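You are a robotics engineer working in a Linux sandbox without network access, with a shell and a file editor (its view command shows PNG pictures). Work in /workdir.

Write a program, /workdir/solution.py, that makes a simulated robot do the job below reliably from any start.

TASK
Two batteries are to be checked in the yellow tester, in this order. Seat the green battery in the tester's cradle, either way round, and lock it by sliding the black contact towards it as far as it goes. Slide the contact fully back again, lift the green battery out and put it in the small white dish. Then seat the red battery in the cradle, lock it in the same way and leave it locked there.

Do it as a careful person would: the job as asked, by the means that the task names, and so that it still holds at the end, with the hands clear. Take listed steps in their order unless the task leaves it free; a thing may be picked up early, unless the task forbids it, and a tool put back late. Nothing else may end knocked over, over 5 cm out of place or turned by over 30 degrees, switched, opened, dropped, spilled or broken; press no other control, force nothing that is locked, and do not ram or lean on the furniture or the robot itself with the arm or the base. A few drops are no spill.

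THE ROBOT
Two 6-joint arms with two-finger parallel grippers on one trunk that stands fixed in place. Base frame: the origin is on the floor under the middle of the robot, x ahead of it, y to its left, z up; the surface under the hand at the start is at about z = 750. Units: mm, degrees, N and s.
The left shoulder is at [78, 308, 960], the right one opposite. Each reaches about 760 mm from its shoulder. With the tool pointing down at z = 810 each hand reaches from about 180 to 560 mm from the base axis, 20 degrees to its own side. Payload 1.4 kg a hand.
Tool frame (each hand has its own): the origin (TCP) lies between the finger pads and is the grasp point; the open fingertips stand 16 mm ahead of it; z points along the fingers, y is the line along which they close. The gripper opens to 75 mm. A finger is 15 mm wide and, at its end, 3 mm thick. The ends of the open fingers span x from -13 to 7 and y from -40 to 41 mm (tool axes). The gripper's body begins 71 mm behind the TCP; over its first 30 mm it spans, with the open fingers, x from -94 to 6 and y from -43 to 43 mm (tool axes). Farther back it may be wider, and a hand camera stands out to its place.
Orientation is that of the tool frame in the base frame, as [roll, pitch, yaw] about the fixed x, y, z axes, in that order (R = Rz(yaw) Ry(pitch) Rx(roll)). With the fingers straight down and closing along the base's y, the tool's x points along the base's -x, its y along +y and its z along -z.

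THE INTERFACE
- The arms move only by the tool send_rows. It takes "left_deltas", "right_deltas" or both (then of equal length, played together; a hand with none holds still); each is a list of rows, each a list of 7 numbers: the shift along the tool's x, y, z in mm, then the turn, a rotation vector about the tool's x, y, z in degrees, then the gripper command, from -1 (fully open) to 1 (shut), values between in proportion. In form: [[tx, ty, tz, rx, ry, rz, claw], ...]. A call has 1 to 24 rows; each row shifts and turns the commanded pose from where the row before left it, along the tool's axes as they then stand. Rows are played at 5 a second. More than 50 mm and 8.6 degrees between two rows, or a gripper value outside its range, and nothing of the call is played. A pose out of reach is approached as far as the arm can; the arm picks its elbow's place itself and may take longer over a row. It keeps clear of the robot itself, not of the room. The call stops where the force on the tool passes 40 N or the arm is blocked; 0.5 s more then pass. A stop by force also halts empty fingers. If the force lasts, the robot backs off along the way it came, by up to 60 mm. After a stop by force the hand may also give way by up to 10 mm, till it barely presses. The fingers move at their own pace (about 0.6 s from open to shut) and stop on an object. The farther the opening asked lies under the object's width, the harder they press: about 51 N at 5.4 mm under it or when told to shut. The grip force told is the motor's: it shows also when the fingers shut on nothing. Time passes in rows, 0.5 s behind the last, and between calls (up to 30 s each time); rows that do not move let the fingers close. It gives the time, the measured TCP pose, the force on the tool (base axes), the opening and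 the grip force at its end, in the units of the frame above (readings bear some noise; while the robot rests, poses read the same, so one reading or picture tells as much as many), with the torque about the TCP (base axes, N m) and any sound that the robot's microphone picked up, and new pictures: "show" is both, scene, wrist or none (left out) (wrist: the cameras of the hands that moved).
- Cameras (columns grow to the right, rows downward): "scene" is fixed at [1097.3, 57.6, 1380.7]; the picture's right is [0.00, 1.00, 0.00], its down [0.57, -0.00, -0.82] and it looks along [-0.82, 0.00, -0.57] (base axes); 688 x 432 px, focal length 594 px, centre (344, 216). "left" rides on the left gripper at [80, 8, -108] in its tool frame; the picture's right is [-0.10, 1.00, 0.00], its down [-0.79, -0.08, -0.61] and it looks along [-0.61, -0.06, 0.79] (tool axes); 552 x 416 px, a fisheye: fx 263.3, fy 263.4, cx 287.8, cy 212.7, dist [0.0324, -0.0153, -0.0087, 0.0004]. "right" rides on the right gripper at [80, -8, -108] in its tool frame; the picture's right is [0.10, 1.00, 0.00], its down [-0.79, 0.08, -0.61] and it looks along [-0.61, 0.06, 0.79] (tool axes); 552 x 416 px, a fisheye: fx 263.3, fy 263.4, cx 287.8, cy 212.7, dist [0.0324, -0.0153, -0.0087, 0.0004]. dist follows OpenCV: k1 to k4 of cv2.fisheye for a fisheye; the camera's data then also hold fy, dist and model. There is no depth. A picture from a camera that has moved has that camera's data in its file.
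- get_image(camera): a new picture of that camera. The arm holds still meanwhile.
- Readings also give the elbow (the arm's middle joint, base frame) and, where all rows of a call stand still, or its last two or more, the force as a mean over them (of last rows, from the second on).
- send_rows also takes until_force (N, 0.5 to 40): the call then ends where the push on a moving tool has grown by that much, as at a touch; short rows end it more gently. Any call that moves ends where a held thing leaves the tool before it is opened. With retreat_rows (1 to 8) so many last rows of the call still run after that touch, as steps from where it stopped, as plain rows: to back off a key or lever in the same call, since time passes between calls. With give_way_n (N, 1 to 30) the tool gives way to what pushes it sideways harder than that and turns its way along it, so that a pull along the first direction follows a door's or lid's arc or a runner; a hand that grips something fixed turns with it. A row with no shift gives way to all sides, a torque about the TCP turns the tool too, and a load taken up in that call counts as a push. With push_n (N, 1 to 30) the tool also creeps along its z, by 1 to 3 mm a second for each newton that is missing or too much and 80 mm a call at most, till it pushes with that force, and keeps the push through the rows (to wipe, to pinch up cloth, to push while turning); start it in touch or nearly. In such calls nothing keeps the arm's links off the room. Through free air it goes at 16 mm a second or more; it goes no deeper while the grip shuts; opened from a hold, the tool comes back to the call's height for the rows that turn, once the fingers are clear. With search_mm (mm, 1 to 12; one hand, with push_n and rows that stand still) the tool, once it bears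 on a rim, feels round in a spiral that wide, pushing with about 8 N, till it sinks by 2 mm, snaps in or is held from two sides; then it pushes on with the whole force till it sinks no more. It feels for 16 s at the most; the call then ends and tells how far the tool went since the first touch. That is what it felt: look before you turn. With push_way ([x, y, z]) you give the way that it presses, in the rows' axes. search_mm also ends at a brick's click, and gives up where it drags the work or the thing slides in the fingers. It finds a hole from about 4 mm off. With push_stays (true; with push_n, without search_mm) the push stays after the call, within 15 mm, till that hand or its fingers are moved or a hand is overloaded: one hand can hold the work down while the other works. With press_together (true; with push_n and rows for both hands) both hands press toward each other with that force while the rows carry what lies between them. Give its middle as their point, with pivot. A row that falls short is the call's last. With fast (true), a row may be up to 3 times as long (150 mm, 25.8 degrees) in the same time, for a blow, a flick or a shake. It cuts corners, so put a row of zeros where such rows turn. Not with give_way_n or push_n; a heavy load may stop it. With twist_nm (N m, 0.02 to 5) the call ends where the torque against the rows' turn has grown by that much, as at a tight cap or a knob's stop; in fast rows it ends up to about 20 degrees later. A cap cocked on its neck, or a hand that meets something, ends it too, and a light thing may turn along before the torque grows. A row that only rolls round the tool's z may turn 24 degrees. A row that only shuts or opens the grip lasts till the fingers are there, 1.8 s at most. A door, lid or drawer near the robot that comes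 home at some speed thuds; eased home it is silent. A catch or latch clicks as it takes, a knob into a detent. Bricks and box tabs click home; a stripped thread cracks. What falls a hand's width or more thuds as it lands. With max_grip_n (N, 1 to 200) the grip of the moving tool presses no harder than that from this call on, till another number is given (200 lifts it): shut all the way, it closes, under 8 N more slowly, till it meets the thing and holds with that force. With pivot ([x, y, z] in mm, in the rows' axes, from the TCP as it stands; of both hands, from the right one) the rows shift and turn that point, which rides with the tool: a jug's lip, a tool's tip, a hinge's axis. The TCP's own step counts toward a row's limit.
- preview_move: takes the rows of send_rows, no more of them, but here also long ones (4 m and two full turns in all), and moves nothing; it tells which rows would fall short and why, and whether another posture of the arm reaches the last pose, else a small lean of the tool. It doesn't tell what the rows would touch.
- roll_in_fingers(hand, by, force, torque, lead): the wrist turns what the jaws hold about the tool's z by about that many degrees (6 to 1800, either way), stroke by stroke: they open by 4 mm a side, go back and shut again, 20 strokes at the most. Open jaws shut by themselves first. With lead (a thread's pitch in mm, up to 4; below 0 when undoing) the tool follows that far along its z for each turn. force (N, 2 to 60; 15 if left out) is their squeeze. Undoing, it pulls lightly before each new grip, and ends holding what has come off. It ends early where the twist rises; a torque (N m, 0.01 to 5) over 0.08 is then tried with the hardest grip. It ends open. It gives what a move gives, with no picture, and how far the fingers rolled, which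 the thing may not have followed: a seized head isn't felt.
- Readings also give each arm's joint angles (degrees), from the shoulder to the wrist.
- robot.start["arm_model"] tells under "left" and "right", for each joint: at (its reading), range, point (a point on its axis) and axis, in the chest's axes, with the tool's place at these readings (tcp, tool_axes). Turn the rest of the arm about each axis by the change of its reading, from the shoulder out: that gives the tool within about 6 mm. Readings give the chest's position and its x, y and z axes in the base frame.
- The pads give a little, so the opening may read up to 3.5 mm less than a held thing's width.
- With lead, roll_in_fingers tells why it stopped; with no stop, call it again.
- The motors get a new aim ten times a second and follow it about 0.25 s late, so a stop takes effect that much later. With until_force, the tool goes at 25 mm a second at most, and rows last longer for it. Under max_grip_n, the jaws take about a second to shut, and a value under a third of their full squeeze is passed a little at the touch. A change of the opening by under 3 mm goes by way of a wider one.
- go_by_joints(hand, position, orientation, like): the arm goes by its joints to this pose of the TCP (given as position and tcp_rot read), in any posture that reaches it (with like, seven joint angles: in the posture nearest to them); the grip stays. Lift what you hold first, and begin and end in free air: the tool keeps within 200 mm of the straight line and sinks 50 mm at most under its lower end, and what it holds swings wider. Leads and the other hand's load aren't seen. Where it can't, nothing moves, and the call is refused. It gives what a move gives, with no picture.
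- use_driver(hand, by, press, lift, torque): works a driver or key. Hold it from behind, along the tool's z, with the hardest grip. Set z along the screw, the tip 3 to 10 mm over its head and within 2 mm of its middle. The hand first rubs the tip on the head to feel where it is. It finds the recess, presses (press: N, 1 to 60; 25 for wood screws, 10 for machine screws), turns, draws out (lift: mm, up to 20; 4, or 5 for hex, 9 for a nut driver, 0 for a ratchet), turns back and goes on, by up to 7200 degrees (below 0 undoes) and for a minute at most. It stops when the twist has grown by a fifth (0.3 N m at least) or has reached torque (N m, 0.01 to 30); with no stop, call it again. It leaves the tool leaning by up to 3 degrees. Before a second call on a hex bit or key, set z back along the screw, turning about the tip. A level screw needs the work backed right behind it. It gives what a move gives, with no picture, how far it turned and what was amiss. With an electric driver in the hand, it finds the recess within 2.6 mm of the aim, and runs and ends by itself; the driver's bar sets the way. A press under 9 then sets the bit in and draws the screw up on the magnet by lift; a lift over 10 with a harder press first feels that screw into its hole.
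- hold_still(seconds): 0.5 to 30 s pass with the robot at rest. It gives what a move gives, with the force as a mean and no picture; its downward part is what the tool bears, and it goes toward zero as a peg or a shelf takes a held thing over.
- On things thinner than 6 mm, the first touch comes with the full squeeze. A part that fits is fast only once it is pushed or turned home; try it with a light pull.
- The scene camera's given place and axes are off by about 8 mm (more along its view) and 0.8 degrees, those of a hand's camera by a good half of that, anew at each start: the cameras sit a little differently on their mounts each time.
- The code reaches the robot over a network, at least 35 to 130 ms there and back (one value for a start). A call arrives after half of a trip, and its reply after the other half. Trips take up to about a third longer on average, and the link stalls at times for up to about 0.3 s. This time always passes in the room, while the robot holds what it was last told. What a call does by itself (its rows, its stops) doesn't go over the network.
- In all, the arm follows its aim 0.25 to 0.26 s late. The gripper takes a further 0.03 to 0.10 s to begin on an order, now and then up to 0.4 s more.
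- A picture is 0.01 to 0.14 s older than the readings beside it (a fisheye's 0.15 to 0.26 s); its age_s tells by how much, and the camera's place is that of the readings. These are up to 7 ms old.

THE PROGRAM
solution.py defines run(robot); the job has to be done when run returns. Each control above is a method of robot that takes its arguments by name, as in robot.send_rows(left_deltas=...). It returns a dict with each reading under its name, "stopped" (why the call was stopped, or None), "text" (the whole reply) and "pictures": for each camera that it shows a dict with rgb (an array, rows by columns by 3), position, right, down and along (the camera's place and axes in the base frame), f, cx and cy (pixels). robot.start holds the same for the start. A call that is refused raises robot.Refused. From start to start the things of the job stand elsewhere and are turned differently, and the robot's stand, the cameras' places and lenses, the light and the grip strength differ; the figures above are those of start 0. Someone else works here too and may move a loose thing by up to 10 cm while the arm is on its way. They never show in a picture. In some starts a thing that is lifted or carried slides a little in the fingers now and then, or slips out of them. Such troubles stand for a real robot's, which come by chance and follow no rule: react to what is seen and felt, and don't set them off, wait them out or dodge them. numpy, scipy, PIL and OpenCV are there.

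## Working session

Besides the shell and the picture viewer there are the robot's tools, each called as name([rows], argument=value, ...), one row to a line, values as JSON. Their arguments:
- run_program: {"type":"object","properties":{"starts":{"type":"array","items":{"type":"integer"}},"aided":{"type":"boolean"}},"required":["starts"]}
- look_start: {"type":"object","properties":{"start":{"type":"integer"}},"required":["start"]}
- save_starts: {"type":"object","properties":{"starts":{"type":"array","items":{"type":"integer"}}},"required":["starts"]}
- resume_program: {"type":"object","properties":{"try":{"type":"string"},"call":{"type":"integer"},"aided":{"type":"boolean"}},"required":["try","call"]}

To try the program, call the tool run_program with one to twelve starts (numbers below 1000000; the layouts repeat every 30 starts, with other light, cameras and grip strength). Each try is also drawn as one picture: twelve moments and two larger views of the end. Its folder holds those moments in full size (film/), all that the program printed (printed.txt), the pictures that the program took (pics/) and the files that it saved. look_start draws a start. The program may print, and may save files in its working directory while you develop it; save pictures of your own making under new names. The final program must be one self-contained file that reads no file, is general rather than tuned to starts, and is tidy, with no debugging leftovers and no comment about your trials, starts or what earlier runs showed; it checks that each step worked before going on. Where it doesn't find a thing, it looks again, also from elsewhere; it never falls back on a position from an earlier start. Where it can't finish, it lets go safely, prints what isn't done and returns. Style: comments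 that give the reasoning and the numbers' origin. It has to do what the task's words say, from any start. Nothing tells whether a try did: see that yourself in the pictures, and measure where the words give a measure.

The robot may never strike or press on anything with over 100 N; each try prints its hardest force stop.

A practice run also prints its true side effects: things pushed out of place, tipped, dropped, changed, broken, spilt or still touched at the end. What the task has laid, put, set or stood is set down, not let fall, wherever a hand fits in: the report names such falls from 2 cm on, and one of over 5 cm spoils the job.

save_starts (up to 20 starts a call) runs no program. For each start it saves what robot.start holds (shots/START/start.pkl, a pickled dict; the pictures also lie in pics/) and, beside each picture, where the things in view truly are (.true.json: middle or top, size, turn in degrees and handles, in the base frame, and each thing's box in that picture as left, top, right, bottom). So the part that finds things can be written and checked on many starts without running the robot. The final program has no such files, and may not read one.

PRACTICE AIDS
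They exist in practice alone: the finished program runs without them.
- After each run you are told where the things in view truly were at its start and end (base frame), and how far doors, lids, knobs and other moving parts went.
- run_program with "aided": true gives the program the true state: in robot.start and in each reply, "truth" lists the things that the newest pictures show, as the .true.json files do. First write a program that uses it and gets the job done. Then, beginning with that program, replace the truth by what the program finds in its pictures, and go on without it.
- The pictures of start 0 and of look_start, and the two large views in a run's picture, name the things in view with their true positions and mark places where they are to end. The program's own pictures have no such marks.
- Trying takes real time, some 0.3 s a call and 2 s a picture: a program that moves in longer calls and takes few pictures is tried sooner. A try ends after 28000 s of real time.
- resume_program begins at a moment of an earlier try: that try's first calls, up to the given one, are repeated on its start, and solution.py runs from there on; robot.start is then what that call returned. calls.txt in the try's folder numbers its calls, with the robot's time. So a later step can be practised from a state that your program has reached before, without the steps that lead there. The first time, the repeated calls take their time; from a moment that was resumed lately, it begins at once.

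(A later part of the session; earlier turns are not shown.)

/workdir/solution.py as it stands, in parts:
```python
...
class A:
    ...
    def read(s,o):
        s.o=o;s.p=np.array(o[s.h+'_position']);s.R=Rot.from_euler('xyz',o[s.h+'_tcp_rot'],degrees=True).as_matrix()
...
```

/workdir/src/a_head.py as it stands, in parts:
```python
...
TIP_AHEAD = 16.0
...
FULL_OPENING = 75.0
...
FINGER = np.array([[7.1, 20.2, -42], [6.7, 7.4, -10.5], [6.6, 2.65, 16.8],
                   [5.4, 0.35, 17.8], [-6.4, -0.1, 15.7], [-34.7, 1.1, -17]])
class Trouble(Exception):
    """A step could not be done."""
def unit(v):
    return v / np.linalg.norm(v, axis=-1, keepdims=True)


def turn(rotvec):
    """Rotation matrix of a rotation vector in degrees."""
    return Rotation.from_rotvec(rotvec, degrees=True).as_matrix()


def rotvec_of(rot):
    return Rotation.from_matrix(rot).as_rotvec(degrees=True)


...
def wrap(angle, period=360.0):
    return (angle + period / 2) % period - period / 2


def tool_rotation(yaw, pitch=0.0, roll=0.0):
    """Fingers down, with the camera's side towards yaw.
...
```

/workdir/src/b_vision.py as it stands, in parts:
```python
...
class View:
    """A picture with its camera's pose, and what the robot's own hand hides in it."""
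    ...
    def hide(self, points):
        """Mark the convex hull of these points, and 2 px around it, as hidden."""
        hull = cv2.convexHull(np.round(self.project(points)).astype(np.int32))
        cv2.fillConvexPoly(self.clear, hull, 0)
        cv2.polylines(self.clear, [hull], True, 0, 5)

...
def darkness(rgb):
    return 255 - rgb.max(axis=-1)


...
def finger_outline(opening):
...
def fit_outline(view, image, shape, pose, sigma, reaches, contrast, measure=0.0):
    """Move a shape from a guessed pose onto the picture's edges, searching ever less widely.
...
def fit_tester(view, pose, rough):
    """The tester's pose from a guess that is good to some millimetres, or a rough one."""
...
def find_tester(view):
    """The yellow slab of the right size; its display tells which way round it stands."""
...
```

```bash
cd /workdir; cat > src/c_arm.py <<'E'
# ---------------------------------------------------------------- the arms

class Chain:
    """An arm's kinematics, from the robot's own model, with the fingertips as its end."""

    def __init__(self, start, side):
        model = start["arm_model"][side]
        chest, axes = np.array(start["chest position"]), np.array(start["chest axes"])
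        self.used = np.linalg.norm(model["axis"], axis=1) > 0.5
        self.home = np.array(model["at"])[self.used]
        self.limits = np.array(model["range"])[self.used]
        self.points = np.array(model["point"])[self.used] @ axes + chest
        self.axes = unit(np.array(model["axis"])[self.used] @ axes)
        self.rot = Rotation.from_matrix((np.array(model["tool_axes"]) @ axes).T).as_matrix()
        self.tip = np.array(model["tcp"]) @ axes + chest + TIP_AHEAD * self.rot[:, 2]

    def forward(self, joints):
        """The fingertips' pose, and the Jacobian per degree with 1 degree counted as 4 mm."""
        rot, shift, points, axes = np.eye(3), np.zeros(3), [], []
        for point, axis, step in zip(self.points, self.axes, turn(self.axes * (joints - self.home)[:, None])):
            points.append(rot @ point + shift)
            axes.append(rot @ axis)
            shift, rot = shift + rot @ (point - step @ point), rot @ step
        tip, axes = rot @ self.tip + shift, np.array(axes)
        return tip, rot @ self.rot, np.vstack([np.radians(np.cross(axes, tip - points)).T, 4 * axes.T])

    def inverse(self, tip, rot, seed, margin=1.0):
        """Joint angles for a pose, at least margin degrees from their ends, or None."""
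        joints = np.array(seed, float)
        for _ in range(40):
            at, turned, jacobian = self.forward(joints)
            miss = np.concatenate([tip - at, 4 * rotvec_of(rot @ turned.T)])
            if np.linalg.norm(miss) < 0.05:
                joints[-1] = wrap(joints[-1])
                inside = (joints > self.limits[:, 0] + margin) & (joints < self.limits[:, 1] - margin)
                return joints if inside.all() else None
            step = np.linalg.solve(jacobian.T @ jacobian + 0.005 * np.eye(6), jacobian.T @ miss)
            joints += step * min(1, 25 / np.abs(step).max())
            joints[2] = np.clip(joints[2], 8, 170)  # keeps the elbow up
        return None


class Arm:
    """Moves one hand to true poses of the middle between its fingertips, and looks with it."""

    # Friction holds each joint back by about this many degrees behind its command (measured
    # by moving to and fro), so the command is led by as much in the direction of travel.
    SLACK = np.array([0.2, 0.9, 0.65, 0.45, 0.4, 0.42])

    def __init__(self, robot, side):
        self.robot, self.side = robot, side
        self.chain = Chain(robot.start, side)
        self.error_shift, self.error_rot = np.zeros(3), np.eye(3)
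        self.note(robot.start)
        self.aim = self.joints.copy()
        self.opening_asked = self.opening
        picture = robot.start["pictures"][side]
        given = View(picture)
        self.given_mount = (given.eye - self.tip) @ self.rot, self.rot.T @ given.rot
        self.mount, self.mount_support = self.given_mount, 0.0
        self.calibrate(picture)

    def note(self, reply):
        self.read_rot = Rotation.from_euler("xyz", reply[f"{self.side}_tcp_rot"], degrees=True).as_matrix()
        self.read_tip = np.array(reply[f"{self.side}_position"]) + TIP_AHEAD * self.read_rot[:, 2]
        self.joints = np.array(reply[f"{self.side}_joint angles"])[self.chain.used]
        self.opening = reply[f"{self.side}_gripper_width"]

    @property
    def tip(self):
        return self.read_tip + self.error_shift

    @property
    def rot(self):
        return self.error_rot @ self.read_rot

    def calibrate(self, picture):
        """Find how the camera sits on the hand from where the fingers show in its picture."""
        view = View(picture, self.given_mount)
        outline = finger_outline(self.opening)
        # The guess turns about the camera, which sits off by some 3.5 mm and 0.3 degrees.
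        eye = view.eye + TIP_AHEAD * Z
        outline = outline._replace(points=outline.points - eye)
        fit = fit_outline(view, darkness(view.rgb), lambda *_: outline, (view.eye, np.eye(3)),
                          [3.5, 3.5, 3.5, 0.3, 0.3, 0.3, 0], (14, 10, 6, 3, 2, 2), 12)
        if fit.support > self.mount_support:
            self.mount = eye - TIP_AHEAD * Z + (view.eye - fit.position) @ fit.rot, fit.rot.T @ view.rot
            self.mount_support = fit.support

    def picture(self):
        return self.robot.get_image(camera=self.side)["pictures"][self.side]

    def view(self, picture=None):
        picture = picture or self.picture()
        view = View(picture, (self.tip + self.rot @ self.mount[0], self.rot @ self.mount[1]))
        # Each finger as two convex pieces, and the gripper's body behind them.
        root = np.array([[7, 36, -72], [7, 0, -72], [-75, 0, -66]])
        for side in (-1, 1):
            for piece in (FINGER[1:], np.vstack([FINGER[[0, 1, 5]], root])):
                view.hide(self.tip + ((piece + self.opening / 2 * Y) * [1, side, 1] - TIP_AHEAD * Z) @ self.rot.T)
        body = np.array([[x, y, -84] for x in (-94, 8) for y in np.linspace(-60, 60, 7)] + [[30, -40, -110], [30, 40, -110]])
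        view.hide(self.tip + body @ self.rot.T)
        return view

    def correct(self, seen, known):
        """Learn the readings' error from a thing that was seen at one pose and is at another."""
        change = known[1] @ seen[1].T
        self.error_shift = known[0] + change @ (self.tip - seen[0]) - self.read_tip
        self.error_rot = change @ self.error_rot

    def solve(self, tip, rot, seed=None, margin=1.0):
        """Joint angles for a true pose, or None."""
        return self.chain.inverse(tip - self.error_shift, self.error_rot.T @ rot,
                                  self.joints if seed is None else seed, margin)

    def move(self, tip, rot=None, opening=None, pace=25.0, free=True):
        """Go straight to a pose, pace mm a row; True unless the call was cut short.

        free says that nothing is touched on the way, so that what the joints lag behind is
        all friction.
        """
        rot = self.rot if rot is None else rot
        first = self.solve(self.tip, self.rot, margin=-5)
        last = self.solve(tip, rot)
        if first is None or last is None:
            raise Trouble(f"the {self.side} hand cannot reach {np.round(tip)}")
        length = max(np.linalg.norm(tip - self.tip) / pace, np.abs(last - first).max() / 5)
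        count = int(np.ceil(1.3 * length)) + 1
        shares = np.arange(1, count + 1) / count
        path = []
        for share in shares - 0.6 * np.sin(2 * np.pi * shares) / (4 * np.pi):
            # The joints' own way decides which way round the wrist turns; the tip goes straight.
            between = first + share * (last - first)
            straight = self.chain.inverse(self.read_tip + share * (tip - self.tip),
                                          self.chain.forward(between)[1], between)
            path.append(between if straight is None else straight)
        lead = np.clip(self.aim - first, -self.SLACK, self.SLACK)
        aims = []
        for before, after in zip([first] + path, path):
            lead = np.clip(lead + 20 * (after - before), -self.SLACK, self.SLACK)
            aims.append(after + lead)
        done = self.play(aims, opening)
        if free:
            # Keeps the reckoned command from drifting away from the robot's own.
            moved = np.abs(self.joints - first) > 0.3
            likely = np.where(moved, lead, np.clip(self.aim - self.joints, -self.SLACK, self.SLACK))
            self.aim += 0.5 * (self.joints + likely - self.aim)
        return done

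    def play(self, aims, opening=None):
        """Send joint commands as rows; True unless the call was cut short."""
        if opening is not None:
            self.opening_asked = opening
        claw = float(np.clip(1 - 2 * self.opening_asked / FULL_OPENING, -1, 1))
        rows = []
        for start, end in zip([self.aim] + aims, aims):
            rows += self.rows_between(start, end, claw)
        self.aim = aims[-1].copy()
        for k in range(0, len(rows), 24):
            reply = self.robot.send_rows(**{f"{self.side}_deltas": rows[k:k + 24]})
            self.note(reply)
            if reply["stopped"] or any("out of reach" in key for key in reply):
                self.aim = self.joints.copy()
                return False
        return True

    def rows_between(self, start, end, claw):
        """One row from one joint command to the next, or several if that would be too long."""
        (tip, rot, _), (new_tip, new_rot, _) = self.chain.forward(start), self.chain.forward(end)
        shift = (new_tip - tip - TIP_AHEAD * (new_rot - rot)[:, 2]) @ rot
        twist = rotvec_of(rot.T @ new_rot)
        if np.linalg.norm(shift) < 45 and np.linalg.norm(twist) < 8:
            return [[*shift.tolist(), *twist.tolist(), claw]]
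        middle = (start + end) / 2
        return self.rows_between(start, middle, claw) + self.rows_between(middle, end, claw)

    def settle(self, tip, rot, tolerance=1.2, **how):
        """Move to a pose and, if friction left the hand short of it, nudge it the rest."""
        for _ in range(4):
            if not self.move(tip, rot, **how):
                return False
            if np.linalg.norm((tip - self.tip) * [1, 1, 0.6]) < tolerance:
                break
        return True

    def set_opening(self, opening, rows=4):
        return self.play([self.aim] * rows, opening)

    def ease(self):
        """Take the push off whatever is touched, by commanding the joints to where they are."""
        return self.play([(self.aim + self.joints) / 2, self.joints])


E
cat > dev/log.py <<'E'


import pickle, traceback
np.set_printoptions(precision=1, suppress=True, linewidth=200)
class Log:
    def __init__(s,robot):
        s.r=robot; s.start=robot.start; s.Refused=robot.Refused; s.log=[('start',{},robot.start)]
    def __getattr__(s,n):
        f=getattr(s.r,n)
        def g(**k):
            o=f(**k); s.log.append((n,k,o)); return o
        return g
    def save(s): pickle.dump(s.log,open('log.pkl','wb'))
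_move=Arm.move
def move(s,tip,rot=None,**k):
    r0=s.rot if rot is None else rot
    ok=_move(s,tip,rot,**k);o=s.robot.log[-1][2]
    print(' ',len(s.robot.log)-1,s.side[0],'to',np.array(tip),'err',s.tip-tip,'rot',rotvec_of(s.rot@r0.T),'F',o.get(s.side+'_force'),'w',s.opening,'' if ok else 'CUT '+str(o['stopped'])+str([v for k,v in o.items() if 'reach' in k]))
    return ok
Arm.move=move
_run=run
def run(robot):
    robot=Log(robot)
    try: _run(robot)
    finally: robot.save()
E
cat > dev/e3.py <<'E'
def run(robot):
    L,R=Arm(robot,'left'),Arm(robot,'right')
    for a in (L,R): print(a.side,a.mount[0]-a.given_mount[0],a.mount_support)
    T=robot.start['truth']; T=T['scene'] if isinstance(T,dict) and 'scene' in T else T
    T=T['things'] if isinstance(T,dict) else T
    b=[t for t in T if t['name']=='aa battery' and t['centre'][0]<600];b.sort(key=lambda t:-t['centre'][1])
    O=np.array([t for t in T if t['name']=='tester cradle'][0]['top']);D=np.array([t for t in T if 'dish' in t['name']][0]['centre'])
    known=(O,np.eye(3))
    def fix(a,rough=False):
        pic=a.picture();v=a.view(pic);f=find_tester(v) if rough else fit_tester(v,known,False)
        if not f: print('no fit');return
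        a.correct(f[:2],known);v=a.view(pic)
        s=[fit_outline(v,darkness(v.rgb),slider_outline,known,[.5,.3,.3,0,0,0,6],(8,4,2),30,m) for m in (1,13)]
        print('fix',len(robot.log)-1,round(f.support,2),round(f.seen,2),a.error_shift,rotvec_of(a.error_rot),'tip in T',a.tip-O,'slider',[(round(x.measure,1),round(x.support,2)) for x in s])
    R.move(np.array([300,-420,900]),tool_rotation(180))
    L.move(O+[0,30,110],tool_rotation(90,10));fix(L,True)
    G=np.array(b[0]['centre']);r=tool_rotation(180+b[0]['yaw'],10)
    L.move(G+[0,0,100],r,opening=38);L.picture();L.settle(G+[0,0,35],r);L.picture()
    L.move(G+[0,0,10],r,pace=8);L.picture()
    for z in (-2,-7,-12,-17): L.move(G+[0,0,z],r,pace=5,free=False)
    L.ease();print(L.tip);L.picture();L.set_opening(0);print(L.opening,L.tip);L.picture()
    L.move(G+[0,0,40],r,pace=10);L.picture()
    r=tool_rotation(90,10)
    L.move(O+[0,0,40],r);fix(L);L.settle(O+[0,0,28],r);fix(L);L.settle(O+[0,0,12],r,pace=5);fix(L)
    for z in (4,-1,-6): L.move(O+[0,0,z],r,pace=5,free=False);fix(L)
    L.ease();fix(L);L.set_opening(24);fix(L);L.move(O+[0,0,40],r,pace=8);fix(L)
    L.move(O+[0,100,110],r);L.move(np.array([300,420,900]),tool_rotation(180))
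    r=tool_rotation(-90,10)
    R.move(O+[0,-30,110],r);fix(R,True)
    R.settle(O+[0,-41,35],r,opening=30);fix(R);R.settle(O+[0,-41,13],r,pace=5);fix(R)
    R.set_opening(0);print(R.opening);fix(R)
    p=R.tip
    for y in (5,10,15,20,25,30,35): R.move(p+[0,y,0],r,pace=4,free=False);fix(R)
    R.ease();fix(R);R.set_opening(30);fix(R);p=R.tip
    R.move(p+[0,0,30],r,pace=8);fix(R)
    R.settle(O+[0,-28,13],r,pace=5);fix(R);R.set_opening(0);p=R.tip
    for y in (5,10,15,20,25,30): R.move(p-[0,y,0],r,pace=4,free=False);fix(R)
    R.ease();R.set_opening(30);R.move(R.tip+[0,0,25],r,pace=8);fix(R)
    R.settle(O+[0,5,30],r,opening=21);fix(R)
    for z in (10,4,-1,-6): R.move(O+[0,5,z],r,pace=5,free=False);fix(R)
    R.ease();R.set_opening(0);print(R.opening);fix(R)
    R.move(O+[0,5,35],r,pace=8);fix(R)
    r=tool_rotation(200,10)
    R.move(D+[0,0,45],r);R.picture();R.settle(D+[0,0,25],r);R.picture()
    for z in (5,-3,-8): R.move(D+[0,0,z],r,pace=5,free=False)
    R.ease();R.picture();R.set_opening(25);R.move(D+[0,0,50],r,pace=8);R.picture()
    o=robot.go_by_joints(hand='right',position=robot.log[-2][2]['right_position'],orientation=robot.log[-2][2]['right_tcp_rot']);print(robot.log[-3][2]['right_position'],o['right_position'],o['time_s'],robot.log[-3][2]['time_s'])
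    R.note(o);R.aim=R.joints.copy()
    G=np.array(b[1]['centre']);r=tool_rotation(180+b[1]['yaw'],10)
    R.move(G+[0,0,60],r,opening=38);R.picture();R.settle(G+[0,0,35],r);R.picture()
    for z in (0,-7,-14): R.move(G+[0,0,z],r,pace=5,free=False)
    R.ease();R.picture();R.set_opening(0);R.picture();R.move(G+[0,0,40],r,pace=8);R.picture()
    r=tool_rotation(-90,10)
    R.move(O+[0,0,40],r);fix(R);R.settle(O+[0,0,28],r);fix(R)
    for z in (4,-4): R.move(O+[0,0,z],r,pace=5,free=False);fix(R)
    R.ease();R.set_opening(24);fix(R);R.move(O+[0,0,40],r,pace=8);fix(R);robot.get_image(camera='scene')
E
cat src/a_head.py src/b_vision.py src/c_arm.py dev/e3.py dev/log.py > solution.py
cat > dev/t_mount.py <<'E'
import sys,pickle,json,time
exec(open('src/a_head.py').read()+open('src/b_vision.py').read()+open('src/c_arm.py').read())
np.set_printoptions(precision=1,suppress=True,linewidth=200)
class R: pass
for i in range(40):
    r=R();r.start=pickle.load(open(f'shots/{i}/start.pkl','rb'))
    A=[Arm(r,s) for s in('left','right')]
    print(i,*[(a.mount[0]-a.given_mount[0],round(float(a.mount_support),2)) for a in A])
    if i==0:
        ims=[]
        for a in A:
            v=a.view(r.start['pictures'][a.side]);im=v.rgb.copy();im[v.clear==0,0]+=80;ims.append(im.clip(0,255).astype(np.uint8))
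        cv2.imwrite('pics/m1.png',np.hstack(ims)[...,::-1])
L=pickle.load(open('runs/003_start0/log.pkl','rb'));r.start=L[0][2];a=Arm(r,'right');E=[]
for n,k,o in L:
    if n=='send_rows': a.note(o);p,Q,_=a.chain.forward(a.joints);E.append(np.r_[p-a.read_tip,rotvec_of(Q@a.read_rot.T)])
np.set_printoptions(precision=2);print(np.mean(E,0),np.std(E,0))
E
python3 dev/t_mount.py | sed 's/array//g'
```

```text
0 (([-1.8, -0.1,  0.1]), 1.0) (([1.6, 5.2, 2.9]), 0.89)
1 (([-1.8,  1.3,  2.9]), 0.92) (([-2.2, -2. , -0.4]), 0.92)
2 (([-6.2, -1.4,  4.2]), 0.98) (([ 6.8, -1. , -8.6]), 0.91)
3 (([ 2.7, -3.4, -5.5]), 0.98) (([ 2. , -0. , -4.3]), 0.92)
4 (([-0.9, -0.4,  3.1]), 0.94) (([-6.1, -0.8,  5.4]), 0.98)
5 (([-2.1,  1.3,  1.8]), 0.98) (([ 1.6, -2.3,  0.6]), 0.94)
6 (([-2.3,  4.5, -3.3]), 1.0) (([ 4.6,  4.3, -5.7]), 0.97)
7 (([-1.1,  5.7,  2. ]), 1.0) (([-5.8, -5.4, -3.6]), 1.0)
8 (([ 1.1, -0.6, -4. ]), 0.88) (([-2.1,  4. , -3.3]), 0.89)
9 (([2.9, 2.7, 0.4]), 0.86) (([ 3.9, -3.7, -7.6]), 0.95)
10 (([ 1.1, -3.2,  1.5]), 1.0) (([ 5.3, -0.3, -0.1]), 0.91)
11 (([-7.4, -1.2,  4.9]), 1.0) (([1.6, 4.6, 5. ]), 0.98)
12 (([-0.7, -0.4,  1.8]), 1.0) (([7.8, 0.9, 1.6]), 0.97)
13 (([-1.3,  3.1,  4.2]), 0.91) (([ 9. , -1.9,  0.3]), 0.98)
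14 (([ 4.3, -0.4, -6.7]), 0.92) (([-3.1,  0.4,  0.6]), 0.83)
15 (([ 2.6,  3.6, -2.5]), 1.0) (([-3.2,  0.6, -1.2]), 1.0)
16 (([-1.2,  1.9,  2.6]), 0.98) (([-3.1, -6.9,  2.9]), 0.98)
17 (([-6.4,  1. ,  2.7]), 1.0) (([-2.6,  5.6,  4.5]), 1.0)
18 (([-0.3,  1. ,  4.5]), 0.77) (([-8.5,  2.3,  2.5]), 0.94)
19 (([-5.4, -1.9,  0.9]), 0.94) (([-2.2,  2.6, -0.5]), 0.95)
20 (([-4.6, -6. ,  4. ]), 1.0) (([ 5.4,  1.1, -7. ]), 0.97)
21 (([ 4.4, -4.6, -0.7]), 0.98) (([ 3.1, -3.2, -0.9]), 0.92)
22 (([3.8, 2.9, 1.1]), 0.92) (([-3.4,  1.1, -2.1]), 0.92)
23 (([-7. ,  5.7,  7.5]), 0.84) (([ 3.3, -2.9, -3.8]), 0.92)
24 (([-0.1, -4. ,  2.7]), 0.86) (([ 0.7,  0.3, -1. ]), 1.0)
25 (([-2.4,  2.5,  3. ]), 0.98) (([ 6.5, -2. ,  4.2]), 0.97)
26 (([ 1.2, -1.3, -2.1]), 1.0) (([3.6, 0.4, 5.5]), 0.98)
27 (([ 4.3,  1. , -3.7]), 0.95) (([-2.7, -3.3,  3.6]), 0.94)
28 (([ 2.3, -0.5,  6. ]), 1.0) (([ 8.3, -0.6, -1.7]), 0.97)
29 (([-1.9, -4.8,  0. ]), 0.98) (([-1.1, -2.3,  5.6]), 0.78)
30 (([-1.3,  1.2,  1.7]), 1.0) (([ 5.7,  1. , -1.8]), 0.95)
31 (([ 4. ,  5.7, -1.5]), 0.95) (([  4.1,  -2.6, -11.8]), 0.95)
32 (([1.3, 1.9, 1.3]), 0.92) (([1.8, 3.1, 3.9]), 0.89)
33 (([ 1.9, -2.2, -2.6]), 1.0) (([-1.9,  3.5, -2.7]), 0.92)
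34 (([-0.8,  1.6, -2.7]), 0.98) (([-4.2,  1.5, -1.3]), 1.0)
35 (([ 0.6, -5.2, -0. ]), 0.98) (([-2.4, -0.1, -0.4]), 0.88)
36 (([ 5.1, -1.9, -3.3]), 1.0) (([ 0.6,  4. , -0.6]), 0.97)
37 (([-7.1, -1.2,  0.2]), 0.94) (([-4.6, -2. ,  0.1]), 0.95)
38 (([-6.1,  0.5,  3.1]), 0.97) (([ 2. ,  0.6, -5.9]), 0.92)
39 (([ 1.2,  3.5, -2.1]), 0.95) (([0.3, 1.3, 4.2]), 0.97)
[-0.07 -0.26  0.17 -0.   -0.   -0.01] [0.24 0.3  0.26 0.04 0.05 0.05]
```

View /workdir/pics/m1.png

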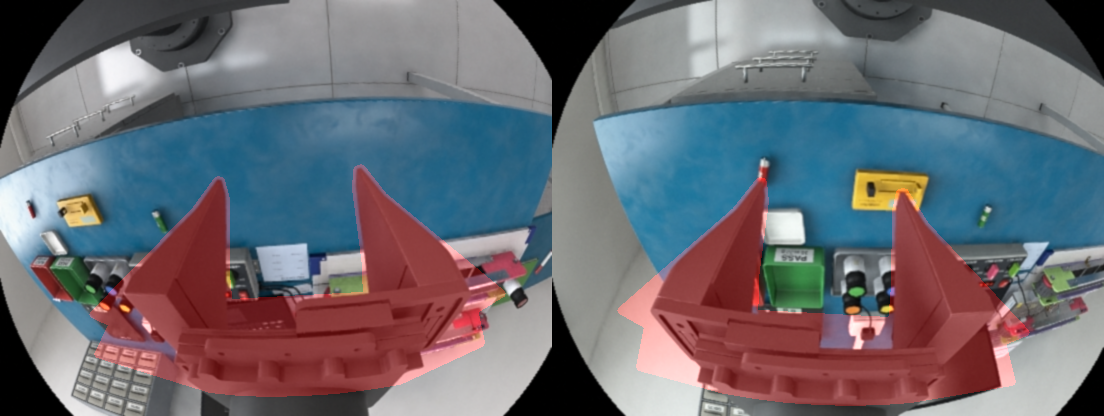

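run_program(starts=[0], aided=true)

```text
start 0: the program ran to its end; ended at 188 s after 160 calls; force stops 0; side effects: cell tester is still touched; picture: runs/005_start0/film.png
truly, at the start (base frame, mm): aa battery middle [479.0, 154.0, 757.0], turned 3.0 degrees; tester cradle top [421.0, -47.0, 764.0], turned -90.0 degrees; contact slider middle [421.0, -86.0, 775.0], slid to 0.0 (shut 0.0, open 16.0); white weighing dish middle [518.0, -225.0, 757.0], turned -176.0 degrees; aa battery middle [408.0, -248.0, 757.0], turned -12.0 degrees; cell tester middle [435.0, -50.0, 765.0], turned -90.0 degrees; green-spot cap middle [611.0, -89.0, 821.0], turned -40.0 degrees; blue-spot cap middle [611.0, -17.0, 821.0], turned -90.0 degrees; green-topped cylinder middle [611.0, -89.0, 789.0], turned -40.0 degrees; front belt selector middle [596.0, 278.0, 802.0], turned to 0.0 degrees (shut -45.0, open 45.0); blue-topped cylinder middle [611.0, -17.0, 789.0], turned -90.0 degrees; speed table note middle [619.0, 379.0, 751.0], its own corners [[567.0, 429.0, 750.0], [567.0, 329.0, 750.0], [672.0, 329.0, 750.0], [672.0, 429.0, 750.0]], 100% lying open; pass bin middle [645.0, -205.0, 775.0], turned -90.0 degrees; rear belt selector middle [596.0, 212.0, 802.0], turned to 0.0 degrees (shut -45.0, open 45.0); orange-spot cap middle [679.0, -89.0, 821.0], turned 60.0 degrees; mode dial middle [596.0, 81.0, 802.0], turned to 0.0 degrees (shut 0.0, open 60.0)
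truly, at the end (base frame, mm): aa battery middle [523.0, -201.0, 761.0], turned -163.0 degrees; tester cradle top [420.0, -24.0, 795.0], turned -94.0 degrees; contact slider middle [417.0, -62.0, 807.0], slid to 0.0 (shut 0.0, open 16.0); white weighing dish middle [518.0, -218.0, 757.0], turned -175.0 degrees; aa battery middle [408.0, -254.0, 757.0], turned -4.0 degrees; cell tester middle [433.0, -27.0, 797.0], turned -94.0 degrees; blue-spot cap middle [611.0, -17.0, 821.0], turned -90.0 degrees; blue-topped cylinder middle [611.0, -17.0, 789.0], turned -90.0 degrees; green-spot cap middle [611.0, -89.0, 821.0], turned -40.0 degrees; green-topped cylinder middle [611.0, -89.0, 789.0], turned -40.0 degrees; mode dial middle [596.0, 81.0, 802.0], turned to 0.0 degrees (shut 0.0, open 60.0); grey test piece tray middle [645.0, -53.0, 759.0], turned -90.0 degrees; speed dial middle [596.0, 146.0, 802.0], turned to 90.0 degrees (shut 0.0, open 180.0); yellow-spot cap middle [679.0, -17.0, 821.0], turned 10.0 degrees; emergency stop button middle [658.0, 79.0, 819.0], slid to 0.0 (shut 0.0, open 6.0); yellow-topped cylinder middle [679.0, -17.0, 789.0], turned 10.0 degrees
truly, parts that move: contact slider slides from 0 (shut) to 16 (open) mm: 0 at the start, 0 to 16.1 on the way, 0 at the end; front belt selector turns from -45 (shut) to 45 (open) degrees: 0 at the start, 0 to 0 on the way, 0 at the end; rear belt selector turns from -45 (shut) to 45 (open) degrees: 0 at the start, 0 to 0 on the way, 0 at the end; mode dial turns from 0 (shut) to 60 (open) degrees: 0 at the start, 0 to 0 on the way, 0 at the end; power switch turns from -11 (shut) to 11 (open) degrees: 11 at the start, 11 to 11 on the way, 11 at the end; speed dial turns from 0 (shut) to 180 (open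) degrees: 90 at the start, 90 to 90 on the way, 90 at the end; emergency stop button slides from 0 (shut) to 6 (open) mm: 0 at the start, 0 to 0 on the way, 0 at the end; jog button slides from 0 (shut) to 3 (open) mm: -0 at the start, -0 to -0 on the way, -0 at the end
.] err [-3.4 -0.6 -2.6] rot [-0.4  0.7  0.1] F [0.4, 0.2, 1.9] w 37.8 
  131 r to [ 408. -248.  792.] err [5.4 1.4 2.8] rot [ 0.4 -0.7  0. ] F [-0.4, 0.1, -3.4] w 37.8 
  132 r to [ 408. -248.  792.] err [0.8 0.7 1.4] rot [-0.1 -0.6 -0.4] F [3.7, 0.4, -1.3] w 37.8 
  133 r to [ 408. -248.  792.] err [-1.3  0.1 -2.2] rot [-0.2  0.7  0.1] F [-2.0, -0.7, 0.1] w 37.8 
  135 r to [ 408. -248.  757.] err [-3.2  2.   4.3] rot [0.8 0.7 0.4] F [3.3, 0.9, 6.4] w 37.8 
  136 r to [ 408. -248.  750.] err [-4.3  0.5 -1.9] rot [ 0.2  0.7 -0.1] F [-2.4, -0.4, 2.9] w 37.8 
  137 r to [ 408. -248.  743.] err [-4.2  0.8  5. ] rot [0.1 0.9 0.2] F [-3.5, -0.3, 5.3] w 37.8 
  142 r to [ 408. -248.  797.] err [ 0.8 -1.3  2.6] rot [-0.1 -0.3 -0.5] F [-5.2, -0.5, -1.7] w 0.0 
  144 r to [421. -47. 804.] err [-3.2  1.2 -1.3] rot [0.  0.6 0.7] F [-7.6, -6.6, 0.2] w 0.0 
fix 145 0.98 0.94 [ -4.3 -23.9  -0.7] [ 2.1 -0.7  2.3] tip in T [-1.1 -1.1 39.1] slider [(np.float64(0.2), np.float64(0.97)), (np.float64(0.2), np.float64(1.0))]
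  146 r to [421. -47. 792.] err [-2.3 -2.4 -1.5] rot [-0.3  0.2  0.1] F [1.1, 0.0, 1.3] w 0.0 
  147 r to [421. -47. 792.] err [-0.8  1.4 -0.4] rot [-0.1  0.2  0.1] F [-4.9, -3.5, 1.1] w 0.0 
  148 r to [421. -47. 792.] err [ 0.3 -1.1 -0.9] rot [ 0.1 -0.2  0.2] F [5.2, 3.5, -0.6] w 0.0 
  149 r to [421. -47. 792.] err [-1.2  2.6  1.4] rot [ 0.2  0.1 -0.1] F [-3.2, -2.7, 0.9] w 0.0 
fix 150 0.98 0.94 [ -4.4 -24.   -0.6] [ 2.  -0.5  2.5] tip in T [-1.2  2.6 29.5] slider [(np.float64(0.1), np.float64(0.97)), (np.float64(0.1), np.float64(1.0))]
  151 r to [421. -47. 768.] err [ 0.2  0.1 -2.9] rot [ 0.  -0.   0.2] F [-0.1, 0.8, 2.2] w 0.0 
fix 152 1.0 0.86 [ -5.8 -22.2   0.1] [ 2.1 -0.3  2.8] tip in T [-1.3  2.   1.8] slider [(np.float64(0.2), np.float64(0.97)), (np.float64(14.6), np.float64(0.59))]
  153 r to [421. -47. 760.] err [-1.   1.7  5.5] rot [0.  0.1 0. ] F [-1.2, -0.6, 4.8] w 0.0 
fix 154 1.0 0.86 [ -6.  -21.9   0.3] [ 2.2 -0.3  2.9] tip in T [-1.2  2.   1.8] slider [(np.float64(0.2), np.float64(0.91)), (np.float64(14.6), np.float64(0.59))]
fix 157 0.96 0.8 [ -4.6 -23.   -0.4] [ 1.9 -0.7  2.7] tip in T [0.1 1.9 1.9] slider [(np.float64(0.2), np.float64(0.94)), (np.float64(14.6), np.float64(0.54))]
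  158 r to [421. -47. 804.] err [-1.9 -0.7 -6.1] rot [-0.3  0.2  0.1] F [-0.5, 0.7, -3.9] w 10.3 
fix 159 0.95 0.8 [ -2.5 -20.4 -32.4] [ 2.3 -1.4  2.6] tip in T [0.1 1.8 1.9] slider [(np.float64(0.2), np.float64(0.94)), (np.float64(14.5), np.float64(0.62))]
```

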